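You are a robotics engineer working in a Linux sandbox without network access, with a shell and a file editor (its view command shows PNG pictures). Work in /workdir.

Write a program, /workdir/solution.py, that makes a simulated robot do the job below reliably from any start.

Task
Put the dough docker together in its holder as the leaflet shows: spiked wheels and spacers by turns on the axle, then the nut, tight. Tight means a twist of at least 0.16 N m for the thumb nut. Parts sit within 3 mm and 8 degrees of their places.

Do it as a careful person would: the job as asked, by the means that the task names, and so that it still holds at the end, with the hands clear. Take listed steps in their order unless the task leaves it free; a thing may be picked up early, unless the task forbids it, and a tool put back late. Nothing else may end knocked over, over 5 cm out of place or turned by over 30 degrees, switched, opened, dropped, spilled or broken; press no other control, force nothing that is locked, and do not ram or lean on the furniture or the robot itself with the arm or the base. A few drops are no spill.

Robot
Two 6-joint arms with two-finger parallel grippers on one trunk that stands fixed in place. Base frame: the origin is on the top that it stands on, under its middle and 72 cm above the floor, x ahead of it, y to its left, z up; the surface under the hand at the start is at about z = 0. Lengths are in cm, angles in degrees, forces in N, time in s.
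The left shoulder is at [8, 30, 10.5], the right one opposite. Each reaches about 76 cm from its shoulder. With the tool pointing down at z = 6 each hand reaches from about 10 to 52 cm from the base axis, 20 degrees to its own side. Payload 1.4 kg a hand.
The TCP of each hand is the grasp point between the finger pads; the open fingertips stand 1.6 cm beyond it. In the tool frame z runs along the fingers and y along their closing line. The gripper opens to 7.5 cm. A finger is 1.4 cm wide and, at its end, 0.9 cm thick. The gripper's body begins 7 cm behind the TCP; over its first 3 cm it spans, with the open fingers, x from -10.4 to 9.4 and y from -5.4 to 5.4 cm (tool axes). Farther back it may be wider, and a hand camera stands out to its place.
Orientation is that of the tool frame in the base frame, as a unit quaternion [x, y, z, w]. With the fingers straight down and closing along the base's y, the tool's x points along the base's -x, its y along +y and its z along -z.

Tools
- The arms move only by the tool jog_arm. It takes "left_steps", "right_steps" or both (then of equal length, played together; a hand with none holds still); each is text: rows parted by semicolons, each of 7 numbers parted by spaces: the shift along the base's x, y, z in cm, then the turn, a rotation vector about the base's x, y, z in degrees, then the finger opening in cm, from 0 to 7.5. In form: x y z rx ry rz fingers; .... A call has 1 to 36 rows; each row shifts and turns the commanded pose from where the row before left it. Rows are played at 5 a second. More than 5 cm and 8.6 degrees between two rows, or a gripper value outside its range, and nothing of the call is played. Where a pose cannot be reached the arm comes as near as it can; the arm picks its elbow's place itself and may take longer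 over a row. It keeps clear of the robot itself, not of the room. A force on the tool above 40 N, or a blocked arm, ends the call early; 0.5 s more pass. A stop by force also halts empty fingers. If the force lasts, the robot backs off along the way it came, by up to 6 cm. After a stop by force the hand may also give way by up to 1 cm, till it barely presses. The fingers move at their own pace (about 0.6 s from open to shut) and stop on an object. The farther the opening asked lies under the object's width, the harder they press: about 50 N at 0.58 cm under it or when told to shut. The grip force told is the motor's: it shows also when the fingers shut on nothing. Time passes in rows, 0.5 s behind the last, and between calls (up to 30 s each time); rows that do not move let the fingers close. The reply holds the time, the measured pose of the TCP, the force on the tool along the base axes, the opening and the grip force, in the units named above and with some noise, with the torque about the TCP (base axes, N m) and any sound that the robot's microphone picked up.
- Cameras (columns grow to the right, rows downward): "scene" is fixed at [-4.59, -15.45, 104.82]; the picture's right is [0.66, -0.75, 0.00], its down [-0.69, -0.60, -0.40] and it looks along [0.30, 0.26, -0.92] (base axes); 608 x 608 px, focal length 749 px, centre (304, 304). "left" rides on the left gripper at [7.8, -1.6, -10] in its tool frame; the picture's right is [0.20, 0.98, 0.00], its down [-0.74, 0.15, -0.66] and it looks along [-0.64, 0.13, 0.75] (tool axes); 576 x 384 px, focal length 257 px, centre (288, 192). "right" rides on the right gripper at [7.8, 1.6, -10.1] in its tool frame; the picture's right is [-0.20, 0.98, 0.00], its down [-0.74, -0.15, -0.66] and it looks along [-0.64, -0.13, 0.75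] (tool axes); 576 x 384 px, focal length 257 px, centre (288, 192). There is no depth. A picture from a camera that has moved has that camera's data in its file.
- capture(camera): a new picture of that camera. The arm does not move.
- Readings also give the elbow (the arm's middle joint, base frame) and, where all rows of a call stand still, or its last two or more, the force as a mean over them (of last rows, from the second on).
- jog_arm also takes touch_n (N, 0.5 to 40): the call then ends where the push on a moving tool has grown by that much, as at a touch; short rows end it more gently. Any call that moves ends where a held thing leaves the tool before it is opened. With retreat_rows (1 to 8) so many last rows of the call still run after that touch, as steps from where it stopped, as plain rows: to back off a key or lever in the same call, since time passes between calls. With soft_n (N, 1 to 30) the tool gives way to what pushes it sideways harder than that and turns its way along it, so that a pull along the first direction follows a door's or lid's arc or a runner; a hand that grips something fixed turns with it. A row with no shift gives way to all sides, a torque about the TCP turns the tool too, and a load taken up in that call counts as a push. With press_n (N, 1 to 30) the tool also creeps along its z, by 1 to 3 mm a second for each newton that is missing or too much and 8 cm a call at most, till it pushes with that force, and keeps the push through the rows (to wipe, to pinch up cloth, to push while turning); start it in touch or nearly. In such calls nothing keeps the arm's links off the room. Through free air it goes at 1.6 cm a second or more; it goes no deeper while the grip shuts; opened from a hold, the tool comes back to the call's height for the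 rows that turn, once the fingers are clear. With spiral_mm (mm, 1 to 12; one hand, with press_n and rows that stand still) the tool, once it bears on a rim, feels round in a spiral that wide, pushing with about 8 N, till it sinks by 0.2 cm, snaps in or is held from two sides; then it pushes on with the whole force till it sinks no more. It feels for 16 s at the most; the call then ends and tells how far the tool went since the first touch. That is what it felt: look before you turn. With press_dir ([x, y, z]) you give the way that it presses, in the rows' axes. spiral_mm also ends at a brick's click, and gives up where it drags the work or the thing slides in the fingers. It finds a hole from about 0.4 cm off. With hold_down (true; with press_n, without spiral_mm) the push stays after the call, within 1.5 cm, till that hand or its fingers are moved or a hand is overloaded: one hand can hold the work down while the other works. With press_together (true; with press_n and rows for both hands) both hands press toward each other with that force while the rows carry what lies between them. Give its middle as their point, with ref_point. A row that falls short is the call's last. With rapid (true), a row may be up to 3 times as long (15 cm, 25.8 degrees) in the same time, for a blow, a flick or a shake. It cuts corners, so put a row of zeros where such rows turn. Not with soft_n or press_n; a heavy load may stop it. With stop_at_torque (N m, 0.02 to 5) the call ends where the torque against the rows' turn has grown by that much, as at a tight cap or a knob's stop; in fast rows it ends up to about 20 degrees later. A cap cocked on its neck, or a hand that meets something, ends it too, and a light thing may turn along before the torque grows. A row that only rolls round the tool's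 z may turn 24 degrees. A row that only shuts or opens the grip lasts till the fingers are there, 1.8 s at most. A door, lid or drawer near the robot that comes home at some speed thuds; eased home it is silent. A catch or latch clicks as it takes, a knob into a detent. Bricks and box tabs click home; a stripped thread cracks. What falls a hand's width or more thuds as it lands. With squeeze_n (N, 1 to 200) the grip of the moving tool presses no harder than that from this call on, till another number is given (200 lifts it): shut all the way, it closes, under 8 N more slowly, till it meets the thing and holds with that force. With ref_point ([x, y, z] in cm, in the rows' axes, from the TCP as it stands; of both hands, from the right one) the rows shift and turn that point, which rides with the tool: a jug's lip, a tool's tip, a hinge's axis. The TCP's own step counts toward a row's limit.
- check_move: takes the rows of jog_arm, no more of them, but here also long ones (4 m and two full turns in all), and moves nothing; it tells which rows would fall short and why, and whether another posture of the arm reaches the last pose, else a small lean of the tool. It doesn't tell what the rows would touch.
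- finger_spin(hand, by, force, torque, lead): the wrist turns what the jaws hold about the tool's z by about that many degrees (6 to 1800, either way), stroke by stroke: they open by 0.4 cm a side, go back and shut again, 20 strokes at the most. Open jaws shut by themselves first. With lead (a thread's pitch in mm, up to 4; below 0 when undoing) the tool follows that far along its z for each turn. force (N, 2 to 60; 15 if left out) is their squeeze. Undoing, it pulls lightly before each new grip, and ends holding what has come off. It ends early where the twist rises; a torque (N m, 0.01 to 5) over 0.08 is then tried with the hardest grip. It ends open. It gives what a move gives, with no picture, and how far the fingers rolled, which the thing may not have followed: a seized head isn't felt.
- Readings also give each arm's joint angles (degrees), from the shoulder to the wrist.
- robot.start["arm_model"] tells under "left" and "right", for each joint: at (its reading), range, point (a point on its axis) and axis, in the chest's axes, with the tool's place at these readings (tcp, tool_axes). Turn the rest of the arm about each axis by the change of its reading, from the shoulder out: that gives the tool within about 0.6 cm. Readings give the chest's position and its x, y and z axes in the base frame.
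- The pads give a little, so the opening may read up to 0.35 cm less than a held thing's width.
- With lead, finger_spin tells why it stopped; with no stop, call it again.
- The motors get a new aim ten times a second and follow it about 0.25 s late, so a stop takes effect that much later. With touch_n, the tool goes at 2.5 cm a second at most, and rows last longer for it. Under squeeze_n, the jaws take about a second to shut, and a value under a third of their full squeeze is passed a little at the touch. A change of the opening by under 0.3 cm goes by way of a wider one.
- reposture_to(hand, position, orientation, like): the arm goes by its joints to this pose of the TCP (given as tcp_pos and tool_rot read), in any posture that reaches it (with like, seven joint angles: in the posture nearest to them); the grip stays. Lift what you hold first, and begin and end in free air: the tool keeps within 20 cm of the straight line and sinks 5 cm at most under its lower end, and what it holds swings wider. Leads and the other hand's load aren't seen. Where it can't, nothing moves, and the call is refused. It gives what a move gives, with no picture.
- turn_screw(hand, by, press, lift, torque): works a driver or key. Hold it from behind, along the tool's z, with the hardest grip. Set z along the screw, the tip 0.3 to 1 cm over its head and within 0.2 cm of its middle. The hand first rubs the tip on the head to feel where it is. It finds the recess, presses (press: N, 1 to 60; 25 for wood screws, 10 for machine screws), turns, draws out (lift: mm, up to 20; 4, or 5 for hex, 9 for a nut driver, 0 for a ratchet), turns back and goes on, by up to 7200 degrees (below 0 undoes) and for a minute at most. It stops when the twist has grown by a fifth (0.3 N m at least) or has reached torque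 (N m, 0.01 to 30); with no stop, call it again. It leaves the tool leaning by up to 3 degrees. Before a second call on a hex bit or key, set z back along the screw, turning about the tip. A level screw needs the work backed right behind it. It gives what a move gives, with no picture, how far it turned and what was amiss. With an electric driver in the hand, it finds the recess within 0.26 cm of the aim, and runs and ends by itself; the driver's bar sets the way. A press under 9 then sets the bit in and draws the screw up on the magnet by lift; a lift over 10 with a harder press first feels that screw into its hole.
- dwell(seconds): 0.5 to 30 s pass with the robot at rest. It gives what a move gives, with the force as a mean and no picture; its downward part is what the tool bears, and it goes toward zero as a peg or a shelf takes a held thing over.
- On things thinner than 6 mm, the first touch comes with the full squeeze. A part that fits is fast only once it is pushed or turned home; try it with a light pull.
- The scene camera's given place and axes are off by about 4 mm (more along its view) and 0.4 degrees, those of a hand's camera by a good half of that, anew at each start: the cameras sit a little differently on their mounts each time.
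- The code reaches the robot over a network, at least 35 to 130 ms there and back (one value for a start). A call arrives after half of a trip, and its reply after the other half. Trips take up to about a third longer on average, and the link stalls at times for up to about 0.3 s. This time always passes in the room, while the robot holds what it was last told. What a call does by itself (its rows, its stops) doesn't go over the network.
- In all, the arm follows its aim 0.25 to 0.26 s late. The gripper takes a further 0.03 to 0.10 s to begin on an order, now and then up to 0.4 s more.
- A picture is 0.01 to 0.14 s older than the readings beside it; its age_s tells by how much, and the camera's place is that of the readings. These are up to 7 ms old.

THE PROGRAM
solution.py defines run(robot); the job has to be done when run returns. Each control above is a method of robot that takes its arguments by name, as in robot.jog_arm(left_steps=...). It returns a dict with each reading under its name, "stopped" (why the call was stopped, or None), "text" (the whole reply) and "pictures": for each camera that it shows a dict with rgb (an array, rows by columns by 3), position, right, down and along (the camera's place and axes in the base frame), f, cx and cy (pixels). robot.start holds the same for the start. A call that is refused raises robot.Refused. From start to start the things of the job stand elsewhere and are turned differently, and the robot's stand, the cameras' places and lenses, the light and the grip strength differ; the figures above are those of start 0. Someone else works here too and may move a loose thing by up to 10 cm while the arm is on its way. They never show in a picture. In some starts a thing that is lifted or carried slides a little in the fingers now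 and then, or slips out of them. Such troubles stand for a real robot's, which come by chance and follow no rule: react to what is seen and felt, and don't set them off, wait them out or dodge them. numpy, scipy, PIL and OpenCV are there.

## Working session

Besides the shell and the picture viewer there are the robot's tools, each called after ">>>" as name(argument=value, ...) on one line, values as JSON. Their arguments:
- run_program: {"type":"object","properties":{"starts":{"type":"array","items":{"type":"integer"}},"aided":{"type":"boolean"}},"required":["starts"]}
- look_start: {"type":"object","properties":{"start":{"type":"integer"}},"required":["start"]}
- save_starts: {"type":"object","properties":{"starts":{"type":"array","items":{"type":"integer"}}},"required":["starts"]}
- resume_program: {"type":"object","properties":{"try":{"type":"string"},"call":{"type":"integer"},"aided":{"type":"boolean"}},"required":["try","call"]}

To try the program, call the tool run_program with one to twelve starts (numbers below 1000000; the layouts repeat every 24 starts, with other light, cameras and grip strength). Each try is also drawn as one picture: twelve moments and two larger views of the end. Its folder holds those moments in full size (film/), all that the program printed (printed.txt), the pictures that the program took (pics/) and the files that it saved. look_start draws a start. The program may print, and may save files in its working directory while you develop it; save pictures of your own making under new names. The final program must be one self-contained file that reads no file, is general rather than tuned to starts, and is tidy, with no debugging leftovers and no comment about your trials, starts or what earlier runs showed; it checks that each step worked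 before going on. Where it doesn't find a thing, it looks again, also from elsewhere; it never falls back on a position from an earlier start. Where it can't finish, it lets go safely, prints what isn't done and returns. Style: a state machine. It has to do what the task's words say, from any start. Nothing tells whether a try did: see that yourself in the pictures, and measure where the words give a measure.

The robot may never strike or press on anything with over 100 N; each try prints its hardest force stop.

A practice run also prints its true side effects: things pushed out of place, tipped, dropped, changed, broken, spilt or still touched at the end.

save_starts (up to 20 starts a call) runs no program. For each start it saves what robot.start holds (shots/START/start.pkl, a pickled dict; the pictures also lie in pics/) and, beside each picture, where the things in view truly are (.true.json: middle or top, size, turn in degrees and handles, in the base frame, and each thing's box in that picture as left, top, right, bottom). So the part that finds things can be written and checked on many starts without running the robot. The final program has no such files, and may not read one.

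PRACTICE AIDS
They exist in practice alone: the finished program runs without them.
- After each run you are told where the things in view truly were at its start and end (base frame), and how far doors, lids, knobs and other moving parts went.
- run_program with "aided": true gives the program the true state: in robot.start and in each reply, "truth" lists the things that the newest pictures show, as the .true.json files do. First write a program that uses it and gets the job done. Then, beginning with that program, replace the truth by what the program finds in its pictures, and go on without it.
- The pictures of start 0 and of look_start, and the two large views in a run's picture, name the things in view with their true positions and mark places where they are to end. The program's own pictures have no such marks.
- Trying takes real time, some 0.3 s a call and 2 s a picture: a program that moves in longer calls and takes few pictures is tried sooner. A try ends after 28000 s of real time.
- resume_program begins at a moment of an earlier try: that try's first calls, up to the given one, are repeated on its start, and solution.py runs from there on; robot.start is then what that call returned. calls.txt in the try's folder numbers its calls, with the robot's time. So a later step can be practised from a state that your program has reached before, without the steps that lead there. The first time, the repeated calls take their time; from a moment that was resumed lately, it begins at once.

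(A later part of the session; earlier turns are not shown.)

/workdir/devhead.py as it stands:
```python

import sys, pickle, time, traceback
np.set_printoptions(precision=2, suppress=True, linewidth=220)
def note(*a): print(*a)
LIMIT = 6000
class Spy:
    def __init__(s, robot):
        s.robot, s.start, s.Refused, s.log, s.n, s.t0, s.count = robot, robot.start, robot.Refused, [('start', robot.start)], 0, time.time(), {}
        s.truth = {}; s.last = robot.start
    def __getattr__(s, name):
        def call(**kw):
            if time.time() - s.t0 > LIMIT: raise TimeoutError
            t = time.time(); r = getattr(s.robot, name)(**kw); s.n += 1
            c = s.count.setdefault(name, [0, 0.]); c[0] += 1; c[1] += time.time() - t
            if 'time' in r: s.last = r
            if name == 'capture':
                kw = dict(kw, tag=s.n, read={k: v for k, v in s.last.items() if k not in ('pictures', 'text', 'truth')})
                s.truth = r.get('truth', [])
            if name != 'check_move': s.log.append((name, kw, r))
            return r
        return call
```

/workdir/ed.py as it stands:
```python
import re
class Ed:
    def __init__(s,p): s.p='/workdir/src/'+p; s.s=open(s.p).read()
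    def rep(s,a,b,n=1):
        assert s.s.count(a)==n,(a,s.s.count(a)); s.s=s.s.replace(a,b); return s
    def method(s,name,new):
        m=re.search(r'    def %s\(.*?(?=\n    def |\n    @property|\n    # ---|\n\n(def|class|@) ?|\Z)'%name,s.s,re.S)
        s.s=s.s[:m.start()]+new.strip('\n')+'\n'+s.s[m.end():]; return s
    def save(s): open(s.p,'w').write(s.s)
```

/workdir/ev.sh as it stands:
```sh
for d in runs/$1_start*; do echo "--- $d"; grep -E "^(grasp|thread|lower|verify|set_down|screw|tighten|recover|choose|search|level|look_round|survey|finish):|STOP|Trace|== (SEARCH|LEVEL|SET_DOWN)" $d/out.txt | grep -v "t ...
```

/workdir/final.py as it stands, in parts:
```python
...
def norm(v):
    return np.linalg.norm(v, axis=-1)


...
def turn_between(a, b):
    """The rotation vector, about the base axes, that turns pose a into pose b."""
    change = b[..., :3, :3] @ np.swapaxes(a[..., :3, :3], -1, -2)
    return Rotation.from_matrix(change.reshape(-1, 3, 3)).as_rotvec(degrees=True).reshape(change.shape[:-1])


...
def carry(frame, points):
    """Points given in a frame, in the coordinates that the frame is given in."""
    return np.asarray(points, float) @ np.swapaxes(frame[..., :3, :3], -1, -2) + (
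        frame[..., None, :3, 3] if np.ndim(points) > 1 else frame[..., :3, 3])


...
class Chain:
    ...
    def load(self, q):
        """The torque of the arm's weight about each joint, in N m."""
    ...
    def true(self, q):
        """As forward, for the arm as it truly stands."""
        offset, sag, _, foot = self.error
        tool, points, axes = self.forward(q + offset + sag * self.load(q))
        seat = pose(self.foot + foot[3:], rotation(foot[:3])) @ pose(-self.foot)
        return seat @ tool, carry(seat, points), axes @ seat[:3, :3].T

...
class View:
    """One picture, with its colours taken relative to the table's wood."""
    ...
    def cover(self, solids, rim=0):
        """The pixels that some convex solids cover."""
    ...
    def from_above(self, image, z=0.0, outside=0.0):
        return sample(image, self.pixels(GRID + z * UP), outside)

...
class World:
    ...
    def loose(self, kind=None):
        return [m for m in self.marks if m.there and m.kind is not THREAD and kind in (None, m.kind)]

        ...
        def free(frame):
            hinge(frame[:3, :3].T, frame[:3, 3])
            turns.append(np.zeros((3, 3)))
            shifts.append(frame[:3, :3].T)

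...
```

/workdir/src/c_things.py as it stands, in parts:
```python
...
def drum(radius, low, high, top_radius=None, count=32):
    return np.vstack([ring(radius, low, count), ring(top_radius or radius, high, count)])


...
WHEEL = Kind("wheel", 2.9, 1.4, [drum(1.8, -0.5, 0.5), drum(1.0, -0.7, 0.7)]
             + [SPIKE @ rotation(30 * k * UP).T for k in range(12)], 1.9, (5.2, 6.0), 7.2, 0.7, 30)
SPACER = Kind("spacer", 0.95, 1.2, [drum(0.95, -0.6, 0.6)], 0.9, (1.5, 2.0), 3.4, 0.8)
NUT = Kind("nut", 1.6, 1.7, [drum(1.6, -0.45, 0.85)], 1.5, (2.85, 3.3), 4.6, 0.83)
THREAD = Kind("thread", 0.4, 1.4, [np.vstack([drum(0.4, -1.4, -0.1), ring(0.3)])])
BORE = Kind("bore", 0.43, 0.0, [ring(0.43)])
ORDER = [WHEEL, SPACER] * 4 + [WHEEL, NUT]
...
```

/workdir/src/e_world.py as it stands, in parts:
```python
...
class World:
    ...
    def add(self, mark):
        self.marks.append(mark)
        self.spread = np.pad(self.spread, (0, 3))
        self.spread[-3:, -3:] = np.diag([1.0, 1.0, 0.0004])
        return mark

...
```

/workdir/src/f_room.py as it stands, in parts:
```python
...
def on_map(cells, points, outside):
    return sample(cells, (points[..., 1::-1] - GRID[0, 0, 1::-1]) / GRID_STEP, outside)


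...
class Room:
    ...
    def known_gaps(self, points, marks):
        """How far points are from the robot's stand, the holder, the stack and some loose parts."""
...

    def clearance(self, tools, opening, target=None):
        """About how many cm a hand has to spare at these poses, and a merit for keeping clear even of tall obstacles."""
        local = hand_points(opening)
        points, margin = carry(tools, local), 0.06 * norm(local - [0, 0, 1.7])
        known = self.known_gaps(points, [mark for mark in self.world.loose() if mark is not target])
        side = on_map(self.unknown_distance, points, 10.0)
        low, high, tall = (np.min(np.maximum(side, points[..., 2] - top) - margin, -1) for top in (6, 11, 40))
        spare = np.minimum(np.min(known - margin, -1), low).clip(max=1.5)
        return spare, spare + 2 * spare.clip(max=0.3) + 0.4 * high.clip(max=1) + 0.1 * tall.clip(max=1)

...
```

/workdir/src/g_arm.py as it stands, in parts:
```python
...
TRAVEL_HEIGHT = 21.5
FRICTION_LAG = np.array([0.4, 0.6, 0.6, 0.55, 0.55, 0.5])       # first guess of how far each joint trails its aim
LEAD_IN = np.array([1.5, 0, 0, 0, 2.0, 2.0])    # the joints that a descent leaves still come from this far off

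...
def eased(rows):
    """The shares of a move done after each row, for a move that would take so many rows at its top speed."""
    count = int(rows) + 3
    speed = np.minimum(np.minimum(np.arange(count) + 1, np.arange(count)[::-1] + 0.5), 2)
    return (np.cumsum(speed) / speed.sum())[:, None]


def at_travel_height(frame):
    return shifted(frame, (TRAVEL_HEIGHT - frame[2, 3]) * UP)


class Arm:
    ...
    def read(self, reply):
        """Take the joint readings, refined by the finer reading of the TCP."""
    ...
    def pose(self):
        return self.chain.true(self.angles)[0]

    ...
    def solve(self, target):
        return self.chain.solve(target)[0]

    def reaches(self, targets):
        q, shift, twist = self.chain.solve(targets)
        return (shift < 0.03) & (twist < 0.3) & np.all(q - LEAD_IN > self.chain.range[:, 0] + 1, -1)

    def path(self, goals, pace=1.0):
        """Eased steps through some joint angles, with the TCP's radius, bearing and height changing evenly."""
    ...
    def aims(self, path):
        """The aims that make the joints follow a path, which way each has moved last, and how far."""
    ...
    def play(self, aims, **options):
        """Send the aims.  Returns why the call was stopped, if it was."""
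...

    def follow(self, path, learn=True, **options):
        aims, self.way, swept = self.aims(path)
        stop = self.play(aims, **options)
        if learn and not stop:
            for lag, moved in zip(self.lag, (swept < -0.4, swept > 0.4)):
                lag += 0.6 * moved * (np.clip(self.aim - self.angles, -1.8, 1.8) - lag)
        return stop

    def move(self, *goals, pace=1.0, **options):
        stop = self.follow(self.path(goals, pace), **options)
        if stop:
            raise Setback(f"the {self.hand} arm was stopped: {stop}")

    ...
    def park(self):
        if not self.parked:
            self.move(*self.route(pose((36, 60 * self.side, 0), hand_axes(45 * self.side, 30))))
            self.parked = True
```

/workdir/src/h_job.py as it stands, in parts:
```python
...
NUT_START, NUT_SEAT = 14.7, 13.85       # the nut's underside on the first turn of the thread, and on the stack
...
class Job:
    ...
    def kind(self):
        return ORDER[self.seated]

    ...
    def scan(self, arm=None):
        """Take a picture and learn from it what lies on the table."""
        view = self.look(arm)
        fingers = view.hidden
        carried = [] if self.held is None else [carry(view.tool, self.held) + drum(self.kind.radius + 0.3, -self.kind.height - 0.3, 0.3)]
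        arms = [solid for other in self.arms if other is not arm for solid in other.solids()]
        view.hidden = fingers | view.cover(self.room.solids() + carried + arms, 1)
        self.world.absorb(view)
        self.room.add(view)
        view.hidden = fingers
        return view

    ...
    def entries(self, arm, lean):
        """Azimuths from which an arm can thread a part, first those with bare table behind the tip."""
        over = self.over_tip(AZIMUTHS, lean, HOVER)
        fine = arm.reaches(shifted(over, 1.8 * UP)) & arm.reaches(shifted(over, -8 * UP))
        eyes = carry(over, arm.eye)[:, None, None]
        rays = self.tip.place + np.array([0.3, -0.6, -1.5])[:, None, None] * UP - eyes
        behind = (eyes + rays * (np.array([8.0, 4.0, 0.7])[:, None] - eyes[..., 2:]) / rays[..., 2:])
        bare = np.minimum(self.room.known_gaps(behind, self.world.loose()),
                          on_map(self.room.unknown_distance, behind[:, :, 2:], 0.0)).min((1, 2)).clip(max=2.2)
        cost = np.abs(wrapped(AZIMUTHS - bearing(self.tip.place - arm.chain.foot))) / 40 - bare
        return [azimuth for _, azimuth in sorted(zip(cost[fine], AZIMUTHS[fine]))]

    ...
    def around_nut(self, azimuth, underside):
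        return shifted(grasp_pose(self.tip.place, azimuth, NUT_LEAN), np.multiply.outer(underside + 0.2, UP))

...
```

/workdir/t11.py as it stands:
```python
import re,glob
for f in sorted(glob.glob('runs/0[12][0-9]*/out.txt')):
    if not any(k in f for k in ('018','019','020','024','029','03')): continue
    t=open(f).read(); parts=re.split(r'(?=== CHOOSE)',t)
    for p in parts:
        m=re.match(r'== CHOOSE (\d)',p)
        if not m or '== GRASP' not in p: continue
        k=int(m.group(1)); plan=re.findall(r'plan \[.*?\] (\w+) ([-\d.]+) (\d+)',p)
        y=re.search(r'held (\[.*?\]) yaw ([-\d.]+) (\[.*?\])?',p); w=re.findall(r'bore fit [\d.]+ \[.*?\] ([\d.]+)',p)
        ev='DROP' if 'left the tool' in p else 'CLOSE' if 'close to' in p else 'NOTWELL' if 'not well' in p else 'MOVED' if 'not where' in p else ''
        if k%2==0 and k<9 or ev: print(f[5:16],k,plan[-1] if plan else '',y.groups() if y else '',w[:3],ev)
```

```bash
cd /workdir; python - <<'E'
from ed import Ed
Ed('g_arm.py').method('follow','''
    def follow(self, path, learn=True, **options):
        """Go along a path.  A lag beyond all friction means that the robot's commanded pose is not the aim as known."""
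        aims, self.way, swept = self.aims(path)
        stop = self.play(aims, **options)
        if learn and not stop:
            trail = np.clip(self.aim - self.angles, -MOST_LAG, MOST_LAG)
            self.aim = self.angles + trail
            for lag, moved in zip(self.lag, (swept < -0.4, swept > 0.4)):
                lag += 0.6 * moved * (trail - lag)
        return stop
''').rep("LEAD_IN = np","MOST_LAG = 1.8\nLEAD_IN = np").rep("(36, 60 * self.side, 0)","(36, 58 * self.side, 0)").save()
E
python t11.py | grep -E "DROP|CLOSE|NOTWELL|MOVED" | cut -c1-150; sh ev.sh 029 140 8; python - <<'E'
import pickle,glob,numpy as np
for f in sorted(glob.glob('/workdir/runs/02[49]*/log.pkl')):
    L=pickle.load(open(f,'rb')); seen={}
    for e in L[1:]:
        for t in e[2].get('truth',[]) or []:
            if t['name'] not in ('spiked wheel','spacer','thumb nut'):
                seen.setdefault(t['name'],set()).add(tuple(t.get('centre',t.get('top',[]))))
    print(f[14:26],{k:len(v) for k,v in seen.items()})
E
```

```text
018_start10 0 ('left', '-40.0', '20') ('[-0.07 -0.09  0.58]', '-15.0', '[-0.02  0.02  0.1 ]') ['5.58', '5.58'] DROP
018_start16 2 ('left', '-10.0', '20') ('[-0.2  -0.04  0.6 ]', '0.0', '[0.05 0.04 0.13]') ['5.71', '5.71', '5.71'] DROP
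018_start4/ 8 ('left', '7.0', '20') ('[-0.15 -0.1   0.53]', '0.0', '[ 0.02 -0.07  0.18]') ['5.72'] DROP
020_start3/ 9 ('left', '-90.0', '20')  [] MOVED
020_start3/ 9 ('left', '-90.0', '20')  [] MOVED
020_start3/ 9 ('left', '-90.0', '20')  [] MOVED
020_start3/ 9 ('left', '-90.0', '20')  [] MOVED
020_start3/ 9 ('left', '-90.0', '20')  [] MOVED
020_start3/ 9 ('left', '-90.0', '20')  [] MOVED
020_start3/ 9 ('left', '-90.0', '20')  [] MOVED
020_start3/ 9 ('left', '-90.0', '20')  [] MOVED
020_start3/ 9 ('left', '-90.0', '20')  [] MOVED
020_start3/ 9 ('left', '-90.0', '20')  [] MOVED
020_start3/ 9 ('left', '-90.0', '20')  [] MOVED
020_start3/ 9 ('left', '-90.0', '20')  [] MOVED
020_start3/ 9 ('left', '-90.0', '20')  [] MOVED
020_start3/ 9 ('left', '-90.0', '20')  [] MOVED
020_start3/ 9 ('left', '-90.0', '20')  [] MOVED
020_start3/ 9 ('left', '-90.0', '20')  [] MOVED
020_start3/ 9 ('left', '-90.0', '20')  [] MOVED
020_start3/ 9 ('left', '-90.0', '20')  [] MOVED
020_start3/ 9 ('left', '-90.0', '20')  [] MOVED
020_start3/ 9 ('left', '-90.0', '20')  [] MOVED
020_start3/ 9 ('left', '-90.0', '20')  [] MOVED
020_start3/ 9 ('left', '-90.0', '20')  [] MOVED
020_start3/ 9 ('left', '-90.0', '20')  [] MOVED
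020_start3/ 9 ('left', '-90.0', '20')  [] MOVED
020_start3/ 9 ('left', '-90.0', '20')  [] MOVED
020_start4/ 2 ('left', '-8.0', '20') ('[-0.15 -0.14  0.54]', '-15.0', '[0.03 0.13 0.17]') ['5.53'] DROP
020_start7/ 6 ('left', '-108.0', '30') ('[-0.02 -0.09  0.65]', '-15.0', '[ 0.01 -0.12  0.07]') ['5.55'] DROP
020_start7/ 8 ('left', '-120.0', '30')  ['4.64'] NOTWELL
020_start7/ 8 ('left', '-112.0', '30')  ['3.62'] NOTWELL
020_start7/ 8 ('left', '-112.0', '30')  ['4.56'] NOTWELL
024_start16 0 ('left', '-95.0', '30')  [] CLOSE
024_start16 3 ('right', '-10.0', '25')  [] MOVED
024_start16 3 ('right', '-40.0', '20') ('[-0.07  0.07  0.55]', '10.0', '[-0.16  0.2   0.19]') ['1.77', '1.77', '1.75'] NOTWELL
024_start16 6 ('left', '-15.0', '30') ('[-0.4  -0.03  0.62]', '-15.0', '[0.07 0.16 0.12]') ['5.58'] DROP
024_start18 0 ('left', '-80.0', '25')  [] MOVED
024_start23 4 ('left', '-62.0', '30')  [] MOVED
024_start3/ 8 ('left', '5.0', '20') ('[-0.06  0.02  0.62]', '-15.0', '[-0.09 -0.08 -0.08]') ['5.58'] DROP
024_start5/ 4 ('left', '-7.0', '30') ('[-0.33 -0.03  0.81]', '0.0', '[-0.04  0.05 -0.08]') ['5.72'] DROP
024_start5/ 8 ('left', '-3.0', '20')  [] MOVED
029_start0/ 2 ('left', '0.0', '20')  [] MOVED
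029_start1/ 3 ('right', '10.0', '25')  [] MOVED
029_start14 4 ('left', '-83.0', '20') ('[-0.12  0.02  0.39]', '-15.0', '[-0.14 -0.07  0.16]') ['5.59'] DROP
029_start14 5 ('right', '90.0', '20') ('[0.39 0.11 0.77]', '0.0', '[-0.51 -0.47 -0.17]') ['1.71', '1.71', '1.71'] DROP
029_start14 5 ('left', '-80.0', '40')  [] MOVED
029_start16 6 ('left', '-15.0', '30') ('[-0.52 -0.04  0.55]', '-15.0', '[-0.05 -0.07  0.23]') ['5.58'] DROP
029_start6/ 6 ('left', '2.0', '30') ('[-0.25  0.05  0.55]', '-15.0', '[-0.16  0.03  0.1 ]') ['5.58', '5.58', '5.58'] DROP
--- runs/029_start0
grasp: the wheel is not where it was
== SET_DOWN 7
--- runs/029_start1
grasp: the spacer is not where it was
== SET_DOWN 3
--- runs/029_start14
== SET_DOWN 3
STOP left ['stopped in row 17 (left hand): the held thing left the tool; the commanded pose is now the measured one']
thread: the left arm was stopped: stopped in row 17 (left hand): the held thing left the tool; the commanded pose is now the measured one
== SET_DOWN 5
STOP right ['heard: thud', 'stopped in row 5 (right hand): the held thing left the tool; the commanded pose is now the measured one']
thread: the right arm was stopped: stopped in row 5 (right hand): the held thing left the tool; the commanded pose is now the measured one
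grasp: the spacer is not where it was
STOP left ['left hand out of reach, approached as far as the arm can: row 5 (row 5: joint 4 at its end (1 is at the shoulder); short by 1.3 
--- runs/029_start15
== SET_DOWN 7
--- runs/029_start16
== SET_DOWN 3
STOP left ['heard: thud', 'stopped in row 16 (left hand): the held thing left the tool; the commanded pose is now the measured one']
thread: the left arm was stopped: stopped in row 16 (left hand): the held thing left the tool; the commanded pose is now the measured one
== SET_DOWN 6
--- runs/029_start2
== SET_DOWN 7
--- runs/029_start20
== SET_DOWN 7
--- runs/029_start6
== SET_DOWN 3
STOP right ['right hand out of reach, approached as far as the arm can: row 1 (row 1: the arm would meet the other arm; short by 0.9 cm and 
grasp: the right arm was stopped: a pose was out of reach
STOP left ['stopped in row 5 (left hand): the held thing left the tool; the commanded pose is now the measured one']
lower: the left arm was stopped: stopped in row 5 (left hand): the held thing left the tool; the commanded pose is now the measured one
024_start12/ {'window gable': 1, 'roof panel': 2, 'door gable': 1, 'large panel holder': 1, 'gingerbread wall': 2, 'iced cake board': 1, 'docker frame': 4, 'gingerbread chimney': 1, 'gingerbread fence': 1, 'leaflet': 1}
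024_start16/ {'roof panel': 2, 'window gable': 1, 'door gable': 1, 'large panel holder': 1, 'gingerbread wall': 2, 'iced cake board': 1, 'docker frame': 4, 'leaflet': 1, 'gingerbread chimney': 1, 'gingerbread fence': 1, 'gingerbread man': 1}
024_start18/ {'window gable': 1, 'roof panel': 2, 'door gable': 1, 'large panel holder': 1, 'gingerbread wall': 2, 'iced cake board': 1, 'docker frame': 3, 'leaflet': 1, 'gingerbread chimney': 1, 'gingerbread man': 1, 'gingerbread fence': 1}
024_start23/ {'window gable': 1, 'roof panel': 2, 'door gable': 1, 'large panel holder': 1, 'gingerbread wall': 2, 'iced cake board': 1, 'docker frame': 3, 'leaflet': 1, 'gingerbread chimney': 1, 'gingerbread man': 1, 'gingerbread fence': 1}
024_start3/l {'window gable': 1, 'roof panel': 2, 'door gable': 1, 'large panel holder': 1, 'gingerbread wall': 2, 'iced cake board': 1, 'forked tree half': 1, 'docker frame': 6, 'leaflet': 1, 'gingerbread chimney': 1, 'gingerbread fence': 1, 'gingerbread man': 1}
024_start5/l {'roof panel': 2, 'window gable': 1, 'door gable': 1, 'large panel holder': 1, 'gingerbread wall': 2, 'iced cake board': 1, 'docker frame': 5, 'leaflet': 1}
029_start0/l {'roof panel': 2, 'window gable': 1, 'door gable': 1, 'large panel holder': 1, 'gingerbread wall': 2, 'iced cake board': 1, 'leaflet': 2, 'docker frame': 3, 'gingerbread chimney': 1, 'small figure holder': 1, 'gingerbread fence': 1, 'forked tree half': 1, 'gingerbread man': 1}
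029_start1/l {'window gable': 1, 'roof panel': 2, 'door gable': 1, 'large panel holder': 1, 'gingerbread wall': 2, 'small figure holder': 1, 'iced cake board': 1, 'leaflet': 2, 'docker frame': 4, 'gingerbread man': 1, 'forked tree half': 1, 'gingerbread chimney': 1, 'gingerbread fence': 1}
029_start14/ {'window gable': 1, 'roof panel': 2, 'door gable': 1, 'large panel holder': 1, 'gingerbread wall': 2, 'iced cake board': 1, 'leaflet': 2, 'docker frame': 5, 'forked tree half': 1, 'small figure holder': 1, 'gingerbread chimney': 1, 'gingerbread man': 1, 'gingerbread fence': 1}
029_start15/ {'window gable': 1, 'roof panel': 2, 'door gable': 1, 'large panel holder': 1, 'gingerbread wall': 2, 'small figure holder': 1, 'iced cake board': 1, 'leaflet': 2, 'docker frame': 3, 'forked tree half': 1, 'gingerbread chimney': 1, 'gingerbread man': 1, 'gingerbread fence': 1}
029_start16/ {'roof panel': 2, 'window gable': 1, 'door gable': 1, 'large panel holder': 1, 'gingerbread wall': 2, 'iced cake board': 1, 'leaflet': 2, 'docker frame': 5, 'gingerbread chimney': 1, 'small figure holder': 1, 'gingerbread fence': 1, 'forked tree half': 1, 'gingerbread man': 1}
029_start2/l {'window gable': 1, 'roof panel': 2, 'door gable': 1, 'large panel holder': 1, 'gingerbread wall': 2, 'forked tree half': 1, 'small figure holder': 1, 'iced cake board': 1, 'leaflet': 2, 'docker frame': 4, 'gingerbread chimney': 1, 'gingerbread man': 1, 'gingerbread fence': 1}
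029_start20/ {'roof panel': 2, 'window gable': 1, 'door gable': 1, 'large panel holder': 1, 'gingerbread wall': 2, 'iced cake board': 1, 'leaflet': 2, 'docker frame': 6, 'gingerbread chimney': 1, 'small figure holder': 1, 'forked tree half': 1, 'gingerbread man': 1, 'gingerbread fence': 1}
029_start6/l {'roof panel': 2, 'window gable': 1, 'door gable': 1, 'large panel holder': 1, 'gingerbread wall': 2, 'iced cake board': 1, 'leaflet': 2, 'docker frame': 3, 'gingerbread chimney': 1, 'small figure holder': 1, 'gingerbread fence': 1, 'gingerbread man': 1, 'forked tree half': 1}
```

```bash
cd /workdir; cat build.py; python build.py final; awk 'length>120 {print FILENAME": "FNR": "length}' final.py; wc final.py; python -m pyflakes final.py 2>&1 | head; python - <<'E'
import pickle,glob,numpy as np
for f in sorted(glob.glob('/workdir/runs/029*/log.pkl'))[:4]:
    L=pickle.load(open(f,'rb')); seen=set()
    for e in L[1:]:
        for t in e[2].get('truth',[]) or []:
            if t['name']=='docker frame': seen.add((tuple(t['centre']),t['yaw'],t['tilt']))
    print(f[14:26],sorted(seen))
E
```

```text
import glob,sys,re
src=''.join(open(f).read() for f in sorted(glob.glob('/workdir/src/[a-z]_*.py')))
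clean=''.join(l for l in src.splitlines(True) if not l.rstrip().endswith('#dev'))
open('/workdir/final.py','w').write(clean)
if len(sys.argv)>1 and sys.argv[1]=='final': open('/workdir/solution.py','w').write(clean)
else:
    head=open('/workdir/devhead.py').read(); tail=open('/workdir/devtail.py').read()
    open('/workdir/solution.py','w').write(src+head+tail)
final.py: 194: 122
final.py: 299: 135
final.py: 551: 122
final.py: 592: 121
final.py: 685: 132
final.py: 686: 128
final.py: 710: 122
final.py: 771: 122
final.py: 888: 124
final.py: 898: 137
final.py: 1183: 122
final.py: 1226: 121
final.py: 1292: 129
 1297  7521 64225 final.py
python3.13: No module named pyflakes
029_start0/l [((31.6, 2.0, 8.3), 0.0, 0), ((31.6, 2.0, 8.3), 0.0, 1), ((31.7, 2.0, 8.3), -1.0, 0), ((31.7, 2.0, 8.3), -1.0, 1), ((31.7, 2.0, 8.3), 0.0, 0), ((31.7, 2.1, 8.3), 0.0, 1)]
029_start1/l [((36.6, 6.9, 8.3), 0.0, 0), ((36.6, 7.0, 8.3), -1.0, 0), ((36.6, 7.0, 8.3), -1.0, 1), ((36.6, 7.0, 8.3), 0.0, 0), ((36.7, 7.0, 8.3), -1.0, 0), ((36.7, 7.0, 8.3), -1.0, 1), ((36.7, 7.0, 8.3), 0.0, 0), ((36.7, 7.1, 8.3), 0.0, 1)]
029_start14/ [((36.6, 2.0, 8.3), 0.0, 0), ((36.7, 1.9, 8.3), 0.0, 0), ((36.7, 1.9, 8.3), 0.0, 1), ((36.7, 2.0, 8.3), -1.0, 1), ((36.7, 2.0, 8.3), 0.0, 0), ((36.7, 2.0, 8.3), 0.0, 1), ((36.7, 2.1, 8.3), 0.0, 1), ((36.8, 2.0, 8.3), 0.0, 0)]
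029_start15/ [((36.6, 7.0, 8.3), 0.0, 0), ((36.7, 7.0, 8.3), -1.0, 0), ((36.7, 7.0, 8.3), -1.0, 1), ((36.7, 7.0, 8.3), 0.0, 0), ((36.7, 7.1, 8.3), 0.0, 1)]
```

```bash
cd /workdir; for n in 194 299 551 592 685 686 710 771 888 898 1183 1226 1292; do sed -n ${n}p final.py; done; python - <<'E'
import glob,json,collections
c=collections.Counter()
for f in sorted(glob.glob('/workdir/shots/*/pics/*scene*.true.json')):
    d=json.load(open(f)); d=d if isinstance(d,list) else d.get('things',d)
    n=collections.Counter(t['name'] for t in d)
    c[(n['spiked wheel'],n['spacer'],n['thumb nut'])]+=1
print(c)
E
```

```text
    blade = [(0.6, 1.7, 0.45), (-0.7, 1.7, 0.45), (0.7, 0.8, 0.9), (1.3, -6.2, 2.6), (-5.5, -6.2, 2.6), (-5.5, -3.3, 1.6)]
        image, contrast = {NUT: (self.bright, 0.8), BORE: (self.bright, 0.6), SPACER: (self.warmth, 1.0)}.get(kind, (self.warmth, 0.4))
        return ndimage.binary_opening(np.max([view.from_above(wood) for view, wood in self.views], 0) > 0.5, iterations=2)
        """About how many cm a hand has to spare at these poses, and a merit for keeping clear even of tall obstacles."""
            share = eased(max(norm(span[1] - span[0]) / 3.2, norm(turn_between(*tools)) / 6, np.ptp(ends, axis=0).max() / 7) / pace)
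            seeds, (radius, swing, height) = ends[0] + share * (ends[1] - ends[0]), (polar[0] + share * (polar[1] - polar[0])).T
        """Whether the robot would go through these joint angles, and so many cm round the last, without falling short."""
        rise = [self.chain.solve(at_travel_height(self.pose), self.angles)[0]] * bool(self.pose[2, 3] < TRAVEL_HEIGHT - 1)
        view = View(camera, self.robot.capture(camera=camera)["pictures"][camera], *((arm.reading, arm.way) if arm else ()))
        carried = [] if self.held is None else [carry(view.tool, self.held) + drum(self.kind.radius + 0.3, -self.kind.height - 0.3, 0.3)]
        free = np.minimum(self.room.known_gaps(spots, self.world.loose()), on_map(self.room.unknown_distance, spots, 0.0))
        fine = arm.reaches(self.around_nut(turns, NUT_START + 0.5)) & arm.reaches(self.around_nut(turns, NUT_SEAT - 0.5))
            print("not done:", ", ".join(kind.name for kind in ORDER[self.seated:]), "still to be fitted, and the nut tightened")
Counter({(5, 4, 1): 22, (4, 4, 1): 1, (5, 3, 0): 1})
```

```bash
cd /workdir; python - <<'E'
from ed import Ed
Ed('c_things.py').rep("(0.7, 0.8, 0.9), (1.3, -6.2, 2.6), (-5.5, -6.2, 2.6), (-5.5, -3.3, 1.6)]","(0.7, 0.8, 0.9),\n             (1.3, -6.2, 2.6), (-5.5, -6.2, 2.6), (-5.5, -3.3, 1.6)]").save()
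Ed('d_view.py').rep("""        image, contrast = {NUT: (self.bright, 0.8), BORE: (self.bright, 0.6), SPACER: (self.warmth, 1.0)}.get(kind, (self.warmth, 0.4))
""","""        image, contrast = {WHEEL: (self.warmth, 0.4), THREAD: (self.warmth, 0.4), SPACER: (self.warmth, 1.0),
                           NUT: (self.bright, 0.8), BORE: (self.bright, 0.6)}[kind]
""").save()
Ed('f_room.py').rep("""        return ndimage.binary_opening(np.max([view.from_above(wood) for view, wood in self.views], 0) > 0.5, iterations=2)
""","""        bare = np.max([view.from_above(wood) for view, wood in self.views], 0) > 0.5
        return ndimage.binary_opening(bare, iterations=2)
""").rep('"""About how many cm a hand has to spare at these poses, and a merit for keeping clear even of tall obstacles."""','"""The cm that a hand has to spare at these poses, and a merit for keeping clear even of tall obstacles."""').rep("""    def clearance(self""",'''    def level_gaps(self, points, floor):
        """How far points are from all that is known, and their spots on the table from all that is not."""
        return np.minimum(self.known_gaps(points, self.world.loose()), on_map(self.unknown_distance, floor, 0.0))

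    def clearance(self''').save()
Ed('g_arm.py').rep("""            share = eased(max(norm(span[1] - span[0]) / 3.2, norm(turn_between(*tools)) / 6, np.ptp(ends, axis=0).max() / 7) / pace)
            seeds, (radius, swing, height) = ends[0] + share * (ends[1] - ends[0]), (polar[0] + share * (polar[1] - polar[0])).T
""","""            rows = max(norm(span[1] - span[0]) / 3.2, norm(turn_between(*tools)) / 6, np.ptp(ends, axis=0).max() / 7)
            share = eased(rows / pace)
            seeds = ends[0] + share * (ends[1] - ends[0])
            radius, swing, height = (polar[0] + share * (polar[1] - polar[0])).T
""").rep('"""Whether the robot would go through these joint angles, and so many cm round the last, without falling short."""','"""Whether the robot can go through these joint angles, and so many cm round the last of them."""').rep("""        rise = [self.chain.solve(at_travel_height(self.pose), self.angles)[0]] * bool(self.pose[2, 3] < TRAVEL_HEIGHT - 1)
        return rise + [self.solve(at_travel_height(target))]
""","""        rise, over = self.chain.solve(at_travel_height(self.pose), self.angles)[0], self.solve(at_travel_height(target))
        return [rise, over] if self.pose[2, 3] < TRAVEL_HEIGHT - 1 else [over]
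""").save()
Ed('h_job.py').rep("""        view = View(camera, self.robot.capture(camera=camera)["pictures"][camera], *((arm.reading, arm.way) if arm else ()))
""","""        picture = self.robot.capture(camera=camera)["pictures"][camera]
        view = View(camera, picture, arm.reading, arm.way) if arm else View(camera, picture)
""").rep("""        fingers = view.hidden
        carried = [] if self.held is None else [carry(view.tool, self.held) + drum(self.kind.radius + 0.3, -self.kind.height - 0.3, 0.3)]
        arms = [solid for other in self.arms if other is not arm for solid in other.solids()]
        view.hidden = fingers | view.cover(self.room.solids() + carried + arms, 1)
""","""        fingers = view.hidden
        solids = self.room.solids() + [solid for other in self.arms if other is not arm for solid in other.solids()]
        if arm and self.held is not None:
            solids.append(carry(view.tool, self.held) + drum(self.kind.radius + 0.3, -self.kind.height - 0.3, 0.3))
        view.hidden = fingers | view.cover(solids, 1)
""").rep("""        free = np.minimum(self.room.known_gaps(spots, self.world.loose()), on_map(self.room.unknown_distance, spots, 0.0))
        merit = free.clip(max=8) - abs""","""        free = self.room.level_gaps(spots, spots)
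        merit = free.clip(max=8) - abs""").rep("""        bare = np.minimum(self.room.known_gaps(behind, self.world.loose()),
                          on_map(self.room.unknown_distance, behind[:, :, 2:], 0.0)).min((1, 2)).clip(max=2.2)
""","""        bare = self.room.level_gaps(behind, behind[:, :, 2:]).min((1, 2)).clip(max=2.2)
""").rep("""        fine = arm.reaches(self.around_nut(turns, NUT_START + 0.5)) & arm.reaches(self.around_nut(turns, NUT_SEAT - 0.5))
""","""        fine = np.all([arm.reaches(self.around_nut(turns, z)) for z in (NUT_START + 0.5, NUT_SEAT - 0.5)], 0)
""").rep("""            print("not done:", ", ".join(kind.name for kind in ORDER[self.seated:]), "still to be fitted, and the nut tightened")
""","""            left = ", ".join(kind.name for kind in ORDER[self.seated:])
            print(f"not done: {left} still to be fitted, and the nut to be tightened")
""").save()
E
python build.py; awk 'length>120 {print FILENAME": "FNR": "length}' final.py; python -c "import ast;ast.parse(open('/workdir/final.py').read())"
```

```text
(no output)
```

>>> run_program(starts=[28,31,32,33,34,35,37,38], aided=true)

```text
start 28: the program ran to its end; ended at 905 s after 374 calls; force stops 0; side effects: none; picture: runs/030_start28/film.png
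truly, at the start (base frame, cm): spiked wheel middle [15.2, 19.9, 0.7], turned 157.0 degrees; spacer middle [22.2, 15.3, 0.6], turned 60.0 degrees; spiked wheel middle [31.3, 38.6, 0.7], turned -45.0 degrees; spacer middle [11.7, -7.3, 0.6], turned -94.0 degrees; spiked wheel middle [32.3, 17.1, 0.7], turned -173.0 degrees; spacer middle [37.2, -0.8, 0.6], turned -96.0 degrees; spiked wheel middle [29.9, 28.9, 0.7], turned -53.0 degrees; spacer middle [26.7, -3.0, 0.6], turned -70.0 degrees; spiked wheel middle [45.0, 17.3, 0.7], turned 138.0 degrees; thumb nut middle [42.7, -4.8, 0.9], turned -84.0 degrees; window gable middle [38.5, -20.0, 5.7], turned -90.0 degrees; roof panel middle [43.0, -20.0, 4.9], turned -90.0 degrees; door gable middle [34.0, -20.0, 5.7], turned -90.0 degrees; roof panel middle [47.5, -20.0, 4.9], turned -90.0 degrees; large panel holder middle [36.3, -20.0, 1.0], turned -90.0 degrees; gingerbread wall middle [29.5, -20.0, 3.3], turned -90.0 degrees
truly, at the end (base frame, cm): spiked wheel middle [28.0, 7.0, 7.9], turned 85.0 degrees; spiked wheel middle [28.0, 7.1, 13.0], turned -125.0 degrees; spiked wheel middle [28.0, 7.0, 2.7], turned -156.0 degrees; spiked wheel middle [28.0, 7.1, 10.4], turned -170.0 degrees; spiked wheel middle [27.9, 7.1, 5.3], turned 90.0 degrees; thumb nut middle [28.0, 7.0, 14.8], turned -17.0 degrees; gingerbread man middle [41.7, -66.0, 3.7], turned -90.0 degrees; gingerbread fence middle [36.5, -66.0, 2.5], turned -90.0 degrees; gingerbread chimney middle [29.0, -65.5, 2.0], turned -90.0 degrees; forked tree half middle [46.9, -66.0, 4.3], turned -90.0 degrees; small figure holder middle [41.7, -69.9, 1.0], turned -90.0 degrees; iced cake board middle [33.0, -45.0, 0.9], turned -90.0 degrees; leaflet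 middle [62.9, -45.0, 13.3], turned -90.0 degrees; door gable middle [34.0, -20.0, 5.7], turned -90.0 degrees; window gable middle [38.5, -20.0, 5.7], turned -90.0 degrees; roof panel middle [43.0, -20.0, 4.9], turned -90.0 degrees
seated 9 tight True setbacks 2 real 1899 cpu 201 sim 905.4 {'jog_arm': (225, 1317), 'capture': (101, 140), 'check_move': (45, 74), 'reposture_to': (1, 3)}

start 31: the program ran to its end; ended at 851 s after 348 calls; force stops 0; side effects: none; picture: runs/030_start31/film.png
truly, at the start (base frame, cm): spiked wheel middle [16.8, 7.7, 0.7], turned 22.0 degrees; spacer middle [30.2, -5.1, 0.6], turned -39.0 degrees; spiked wheel middle [21.7, 21.3, 0.7], turned -151.0 degrees; spacer middle [17.7, -16.4, 0.6], turned 164.0 degrees; spiked wheel middle [32.6, 13.9, 0.7], turned 177.0 degrees; spacer middle [28.6, -0.4, 0.6], turned -150.0 degrees; spiked wheel middle [36.9, 30.6, 0.7], turned -39.0 degrees; spacer middle [21.6, -0.7, 0.6], turned -124.0 degrees; spiked wheel middle [45.7, 16.2, 0.7], turned -171.0 degrees; thumb nut middle [41.5, -3.8, 0.9], turned -70.0 degrees; window gable middle [38.5, -20.0, 5.7], turned -90.0 degrees; roof panel middle [43.0, -20.0, 4.9], turned -90.0 degrees; door gable middle [34.0, -20.0, 5.7], turned -90.0 degrees; roof panel middle [47.5, -20.0, 4.9], turned -90.0 degrees; large panel holder middle [36.3, -20.0, 1.0], turned -90.0 degrees; gingerbread wall middle [29.5, -20.0, 3.3], turned -90.0 degrees
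truly, at the end (base frame, cm): spiked wheel middle [28.0, 7.0, 5.3], turned 24.0 degrees; spacer middle [27.9, 7.0, 9.1], turned 21.0 degrees; spiked wheel middle [28.0, 7.0, 7.9], turned 131.0 degrees; spacer middle [28.0, 7.0, 11.7], turned -137.0 degrees; spiked wheel middle [28.0, 6.9, 2.7], turned -150.0 degrees; spacer middle [28.0, 6.9, 4.0], turned -91.0 degrees; spiked wheel middle [28.0, 7.0, 13.0], turned -100.0 degrees; spacer middle [27.9, 7.0, 6.6], turned -148.0 degrees; spiked wheel middle [27.9, 7.0, 10.4], turned 149.0 degrees; thumb nut middle [28.0, 7.0, 14.8], turned -15.0 degrees; gingerbread man middle [41.7, -66.0, 3.7], turned -90.0 degrees; gingerbread fence middle [36.5, -66.0, 2.5], turned -90.0 degrees; gingerbread chimney middle [29.0, -65.5, 2.0], turned -90.0 degrees; forked tree half middle [46.9, -66.0, 4.3], turned -90.0 degrees; small figure holder middle [41.7, -69.9, 1.0], turned -90.0 degrees; iced cake board middle [33.0, -45.0, 0.9], turned -90.0 degrees
seated 9 tight True setbacks 0 real 1794 cpu 185 sim 850.9 {'jog_arm': (214, 1264), 'capture': (96, 133), 'check_move': (38, 48)}

start 32: the program ran to its end; ended at 878 s after 355 calls; force stops 0; side effects: none; picture: runs/030_start32/film.png
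truly, at the start (base frame, cm): spiked wheel middle [14.1, 9.2, 0.7], turned -86.0 degrees; spacer middle [22.4, -0.5, 0.6], turned 46.0 degrees; spiked wheel middle [16.6, 21.2, 0.7], turned -10.0 degrees; spacer middle [12.4, -10.5, 0.6], turned -19.0 degrees; spiked wheel middle [29.8, 17.5, 0.7], turned 157.0 degrees; spacer middle [40.5, -6.3, 0.6], turned -93.0 degrees; spiked wheel middle [31.2, 26.1, 0.7], turned 179.0 degrees; spacer middle [27.2, -0.8, 0.6], turned -91.0 degrees; spiked wheel middle [41.2, 19.8, 0.7], turned -49.0 degrees; thumb nut middle [46.6, -1.0, 0.9], turned -176.0 degrees; window gable middle [38.5, -20.0, 5.7], turned -90.0 degrees; roof panel middle [43.0, -20.0, 4.9], turned -90.0 degrees; door gable middle [34.0, -20.0, 5.7], turned -90.0 degrees; roof panel middle [47.5, -20.0, 4.9], turned -90.0 degrees; large panel holder middle [36.3, -20.0, 1.0], turned -90.0 degrees; gingerbread wall middle [29.5, -20.0, 3.3], turned -90.0 degrees
truly, at the end (base frame, cm): spiked wheel middle [27.9, 7.1, 5.3], turned -79.0 degrees; spiked wheel middle [28.0, 7.0, 13.0], turned 43.0 degrees; spiked wheel middle [28.0, 7.0, 2.7], turned 174.0 degrees; spiked wheel middle [28.0, 7.1, 10.4], turned 115.0 degrees; spiked wheel middle [28.0, 7.0, 7.9], turned -95.0 degrees; thumb nut middle [28.0, 7.0, 14.8], turned -136.0 degrees; gingerbread man middle [41.7, -66.0, 3.7], turned -90.0 degrees; gingerbread fence middle [36.5, -66.0, 2.5], turned -90.0 degrees; gingerbread chimney middle [29.0, -65.5, 2.0], turned -90.0 degrees; forked tree half middle [46.9, -66.0, 4.3], turned -90.0 degrees; small figure holder middle [41.7, -69.9, 1.0], turned -90.0 degrees; iced cake board middle [33.0, -45.0, 0.9], turned -90.0 degrees; leaflet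 middle [62.9, -45.0, 13.3], turned -90.0 degrees; door gable middle [34.0, -20.0, 5.7], turned -90.0 degrees; window gable middle [38.5, -20.0, 5.7], turned -90.0 degrees; roof panel middle [43.0, -20.0, 4.9], turned -90.0 degrees
seated 9 tight True setbacks 1 real 1927 cpu 188 sim 878.0 {'jog_arm': (218, 1371), 'capture': (95, 123), 'check_move': (41, 59), 'reposture_to': (1, 1)}

start 33: the program ran to its end; ended at 862 s after 340 calls; force stops 0; side effects: none; picture: runs/030_start33/film.png
truly, at the start (base frame, cm): spiked wheel middle [21.8, 21.0, 0.7], turned 75.0 degrees; spacer middle [21.9, 13.8, 0.6], turned 176.0 degrees; spiked wheel middle [22.0, 35.8, 0.7], turned -120.0 degrees; spacer middle [22.6, -2.5, 0.6], turned -110.0 degrees; spiked wheel middle [30.3, 21.8, 0.7], turned -80.0 degrees; spacer middle [33.6, -0.1, 0.6], turned -108.0 degrees; spiked wheel middle [40.1, 28.1, 0.7], turned 178.0 degrees; spacer middle [40.1, -1.3, 0.6], turned -81.0 degrees; spiked wheel middle [43.0, 19.6, 0.7], turned -13.0 degrees; thumb nut middle [37.5, -5.7, 0.9], turned 97.0 degrees; window gable middle [38.5, -20.0, 5.7], turned -90.0 degrees; roof panel middle [43.0, -20.0, 4.9], turned -90.0 degrees; door gable middle [34.0, -20.0, 5.7], turned -90.0 degrees; roof panel middle [47.5, -20.0, 4.9], turned -90.0 degrees; large panel holder middle [36.3, -20.0, 1.0], turned -90.0 degrees; gingerbread wall middle [29.5, -20.0, 3.3], turned -90.0 degrees
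truly, at the end (base frame, cm): spiked wheel middle [28.0, 7.0, 5.3], turned 76.0 degrees; spiked wheel middle [27.9, 7.0, 13.0], turned 105.0 degrees; spiked wheel middle [27.9, 7.0, 2.7], turned -134.0 degrees; spiked wheel middle [27.9, 7.0, 10.4], turned 105.0 degrees; spacer middle [27.9, 7.0, 11.7], turned -42.0 degrees; spiked wheel middle [28.0, 6.9, 7.9], turned -1.0 degrees; thumb nut middle [28.0, 7.0, 14.8], turned 157.0 degrees; gingerbread man middle [41.7, -66.0, 3.7], turned -90.0 degrees; gingerbread fence middle [36.5, -66.0, 2.5], turned -90.0 degrees; gingerbread chimney middle [29.0, -65.5, 2.0], turned -90.0 degrees; forked tree half middle [46.9, -66.0, 4.3], turned -90.0 degrees; iced cake board middle [33.0, -45.0, 0.9], turned -90.0 degrees; small figure holder middle [41.7, -69.9, 1.0], turned -90.0 degrees; leaflet middle [62.9, -45.0, 13.3], turned -90.0 degrees; door gable middle [34.0, -20.0, 5.7], turned -90.0 degrees; window gable middle [38.5, -20.0, 5.7], turned -90.0 degrees
seated 9 tight True setbacks 0 real 1842 cpu 174 sim 862.4 {'jog_arm': (210, 1332), 'capture': (91, 128), 'check_move': (38, 49), 'reposture_to': (1, 1)}

start 34: the program ran to its end; ended at 854 s after 343 calls; force stops 0; side effects: none; picture: runs/030_start34/film.png
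truly, at the start (base frame, cm): spiked wheel middle [18.3, 11.7, 0.7], turned -84.0 degrees; spacer middle [10.6, 0.2, 0.6], turned -173.0 degrees; spiked wheel middle [37.5, 39.0, 0.7], turned 93.0 degrees; spacer middle [21.8, -7.2, 0.6], turned 129.0 degrees; spiked wheel middle [27.2, 17.6, 0.7], turned -93.0 degrees; spacer middle [28.8, -3.4, 0.6], turned -84.0 degrees; spiked wheel middle [36.3, 29.4, 0.7], turned -83.0 degrees; spacer middle [43.3, -4.5, 0.6], turned -80.0 degrees; spiked wheel middle [39.8, 18.0, 0.7], turned 61.0 degrees; thumb nut middle [37.0, -1.4, 0.9], turned 129.0 degrees; window gable middle [38.5, -20.0, 5.7], turned -90.0 degrees; roof panel middle [43.0, -20.0, 4.9], turned -90.0 degrees; door gable middle [34.0, -20.0, 5.7], turned -90.0 degrees; roof panel middle [47.5, -20.0, 4.9], turned -90.0 degrees; large panel holder middle [36.3, -20.0, 1.0], turned -90.0 degrees; gingerbread wall middle [29.5, -20.0, 3.3], turned -90.0 degrees
truly, at the end (base frame, cm): spiked wheel middle [28.0, 7.0, 5.3], turned -111.0 degrees; spacer middle [28.0, 7.0, 9.1], turned 157.0 degrees; spiked wheel middle [28.0, 7.0, 13.0], turned 5.0 degrees; spiked wheel middle [28.0, 7.0, 2.7], turned -130.0 degrees; spiked wheel middle [28.0, 7.0, 10.4], turned -145.0 degrees; spacer middle [28.0, 7.0, 11.7], turned -19.0 degrees; spiked wheel middle [27.9, 7.0, 7.9], turned -11.0 degrees; thumb nut middle [28.0, 7.0, 14.8], turned 64.0 degrees; gingerbread man middle [41.7, -66.0, 3.7], turned -90.0 degrees; gingerbread fence middle [36.5, -66.0, 2.5], turned -90.0 degrees; gingerbread chimney middle [29.0, -65.5, 2.0], turned -90.0 degrees; forked tree half middle [46.9, -66.0, 4.3], turned -90.0 degrees; small figure holder middle [41.7, -69.9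, 1.0], turned -90.0 degrees; iced cake board middle [33.0, -45.0, 0.9], turned -90.0 degrees; leaflet middle [62.9, -45.0, 13.3], turned -90.0 degrees; window gable middle [38.5, -20.0, 5.7], turned -90.0 degrees
seated 9 tight True setbacks 1 real 1723 cpu 186 sim 853.6 {'jog_arm': (208, 1184), 'capture': (94, 129), 'check_move': (41, 55)}

start 35: the program ran to its end; ended at 851 s after 343 calls; force stops 0; side effects: none; picture: runs/030_start35/film.png
truly, at the start (base frame, cm): spiked wheel middle [15.3, 6.4, 0.7], turned -169.0 degrees; spacer middle [14.0, -2.9, 0.6], turned 35.0 degrees; spiked wheel middle [17.1, 16.0, 0.7], turned -112.0 degrees; spacer middle [26.3, -3.8, 0.6], turned -97.0 degrees; spiked wheel middle [28.0, 17.1, 0.7], turned -86.0 degrees; spacer middle [34.3, -1.9, 0.6], turned 106.0 degrees; spiked wheel middle [38.3, 31.9, 0.7], turned 95.0 degrees; spacer middle [31.7, -8.0, 0.6], turned 179.0 degrees; spiked wheel middle [45.2, 18.9, 0.7], turned -16.0 degrees; thumb nut middle [37.9, -7.3, 0.9], turned -112.0 degrees; window gable middle [38.5, -20.0, 5.7], turned -90.0 degrees; roof panel middle [43.0, -20.0, 4.9], turned -90.0 degrees; door gable middle [34.0, -20.0, 5.7], turned -90.0 degrees; roof panel middle [47.5, -20.0, 4.9], turned -90.0 degrees; large panel holder middle [36.3, -20.0, 1.0], turned -90.0 degrees; gingerbread wall middle [29.5, -20.0, 3.3], turned -90.0 degrees
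truly, at the end (base frame, cm): spiked wheel middle [27.9, 7.0, 5.3], turned -156.0 degrees; spiked wheel middle [27.9, 7.0, 7.9], turned -154.0 degrees; spiked wheel middle [27.9, 7.0, 2.7], turned -57.0 degrees; spiked wheel middle [27.9, 7.0, 13.0], turned 40.0 degrees; spiked wheel middle [27.9, 7.0, 10.4], turned -44.0 degrees; thumb nut middle [28.0, 7.0, 14.8], turned -42.0 degrees; gingerbread man middle [41.7, -66.0, 3.7], turned -90.0 degrees; gingerbread fence middle [36.5, -66.0, 2.5], turned -90.0 degrees; gingerbread chimney middle [29.0, -65.5, 2.0], turned -90.0 degrees; forked tree half middle [46.9, -66.0, 4.3], turned -90.0 degrees; iced cake board middle [33.0, -45.0, 0.9], turned -90.0 degrees; small figure holder middle [41.7, -69.9, 1.0], turned -90.0 degrees; leaflet middle [62.9, -45.0, 13.3], turned -90.0 degrees; door gable middle [34.0, -20.0, 5.7], turned -90.0 degrees; window gable middle [38.5, -20.0, 5.7], turned -90.0 degrees; roof panel middle [43.0, -20.0, 4.9], turned -90.0 degrees
seated 9 tight True setbacks 0 real 1809 cpu 181 sim 850.8 {'jog_arm': (210, 1294), 'capture': (95, 130), 'check_move': (38, 49)}

start 37: the program ran to its end; ended at 867 s after 349 calls; force stops 0; side effects: none; picture: runs/030_start37/film.png
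truly, at the start (base frame, cm): spiked wheel middle [19.6, 21.7, 0.7], turned 96.0 degrees; spacer middle [15.4, -0.8, 0.6], turned 76.0 degrees; spiked wheel middle [31.6, 42.5, 0.7], turned 126.0 degrees; spacer middle [24.9, -3.3, 0.6], turned -5.0 degrees; spiked wheel middle [32.1, 16.7, 0.7], turned 7.0 degrees; spacer middle [29.6, -5.0, 0.6], turned -170.0 degrees; spiked wheel middle [30.7, 27.5, 0.7], turned -37.0 degrees; spacer middle [33.2, -2.7, 0.6], turned -95.0 degrees; spiked wheel middle [40.3, 27.5, 0.7], turned 90.0 degrees; thumb nut middle [41.3, -4.7, 0.9], turned 15.0 degrees; window gable middle [38.5, -20.0, 5.7], turned -90.0 degrees; roof panel middle [43.0, -20.0, 4.9], turned -90.0 degrees; door gable middle [34.0, -20.0, 5.7], turned -90.0 degrees; roof panel middle [47.5, -20.0, 4.9], turned -90.0 degrees; large panel holder middle [36.3, -20.0, 1.0], turned -90.0 degrees; gingerbread wall middle [29.5, -20.0, 3.3], turned -90.0 degrees
truly, at the end (base frame, cm): spiked wheel middle [28.0, 7.0, 5.3], turned 105.0 degrees; spacer middle [28.0, 7.0, 11.7], turned 81.0 degrees; spiked wheel middle [28.0, 7.0, 13.0], turned 39.0 degrees; spiked wheel middle [28.0, 7.0, 2.7], turned 31.0 degrees; spiked wheel middle [28.0, 7.1, 10.4], turned -140.0 degrees; spiked wheel middle [28.0, 7.0, 7.9], turned 25.0 degrees; thumb nut middle [28.0, 7.0, 14.8], turned 81.0 degrees; gingerbread man middle [41.7, -66.0, 3.7], turned -90.0 degrees; gingerbread fence middle [36.5, -66.0, 2.5], turned -90.0 degrees; gingerbread chimney middle [29.0, -65.5, 2.0], turned -90.0 degrees; forked tree half middle [46.9, -66.0, 4.3], turned -90.0 degrees; iced cake board middle [33.0, -45.0, 0.9], turned -90.0 degrees; small figure holder middle [41.7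, -69.9, 1.0], turned -90.0 degrees; leaflet middle [62.9, -45.0, 13.3], turned -90.0 degrees; door gable middle [34.0, -20.0, 5.7], turned -90.0 degrees; window gable middle [38.5, -20.0, 5.7], turned -90.0 degrees
seated 9 tight True setbacks 1 real 1750 cpu 187 sim 867.1 {'jog_arm': (214, 1215), 'capture': (96, 130), 'check_move': (39, 52)}

start 38: the program ran to its end; ended at 972 s after 398 calls; force stops 0; side effects: none; picture: runs/030_start38/film.png
truly, at the start (base frame, cm): spiked wheel middle [22.9, 11.7, 0.7], turned 149.0 degrees; spacer middle [35.0, -13.5, 0.6], turned -121.0 degrees; spiked wheel middle [7.4, 14.4, 0.7], turned -118.0 degrees; spacer middle [16.7, -17.2, 0.6], turned 70.0 degrees; spiked wheel middle [32.4, 15.7, 0.7], turned -73.0 degrees; spacer middle [34.3, -7.6, 0.6], turned -160.0 degrees; spiked wheel middle [36.5, 31.8, 0.7], turned -97.0 degrees; spacer middle [41.2, -4.9, 0.6], turned -68.0 degrees; spiked wheel middle [43.1, 13.8, 0.7], turned -128.0 degrees; thumb nut middle [42.1, -11.6, 0.9], turned 3.0 degrees; window gable middle [38.5, -25.0, 5.7], turned -90.0 degrees; roof panel middle [43.0, -25.0, 4.9], turned -90.0 degrees; door gable middle [34.0, -25.0, 5.7], turned -90.0 degrees; roof panel middle [47.5, -25.0, 4.9], turned -90.0 degrees; large panel holder middle [36.3, -25.0, 1.0], turned -90.0 degrees; gingerbread wall middle [29.5, -25.0, 3.3], turned -90.0 degrees
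truly, at the end (base frame, cm): spiked wheel middle [28.0, 2.0, 2.7], turned 109.0 degrees; spiked wheel middle [28.0, 2.1, 10.4], turned -131.0 degrees; spiked wheel middle [27.9, 2.1, 5.3], turned -99.0 degrees; spiked wheel middle [28.0, 2.1, 13.0], turned -171.0 degrees; spiked wheel middle [27.9, 2.1, 7.9], turned -109.0 degrees; thumb nut middle [28.0, 2.0, 14.8], turned 68.0 degrees; iced cake board middle [33.0, -50.0, 0.9], turned -90.0 degrees; gingerbread man middle [41.7, -71.0, 3.7], turned -90.0 degrees; gingerbread fence middle [36.5, -71.0, 2.5], turned -90.0 degrees; gingerbread chimney middle [29.0, -70.5, 2.0], turned -90.0 degrees; forked tree half middle [46.9, -71.0, 4.3], turned -90.0 degrees; small figure holder middle [41.7, -74.9, 1.0], turned -90.0 degrees; leaflet middle [62.9, -50.0, 13.3], turned -90.0 degrees; door gable middle [34.0, -25.0, 5.7], turned -90.0 degrees; window gable middle [38.5, -25.0, 5.7], turned -90.0 degrees; roof panel middle [43.0, -25.0, 4.9], turned -90.0 degrees
seated 9 tight True setbacks 1 real 1919 cpu 218 sim 972.0 {'jog_arm': (244, 1332), 'capture': (105, 144), 'check_move': (49, 65)}
```

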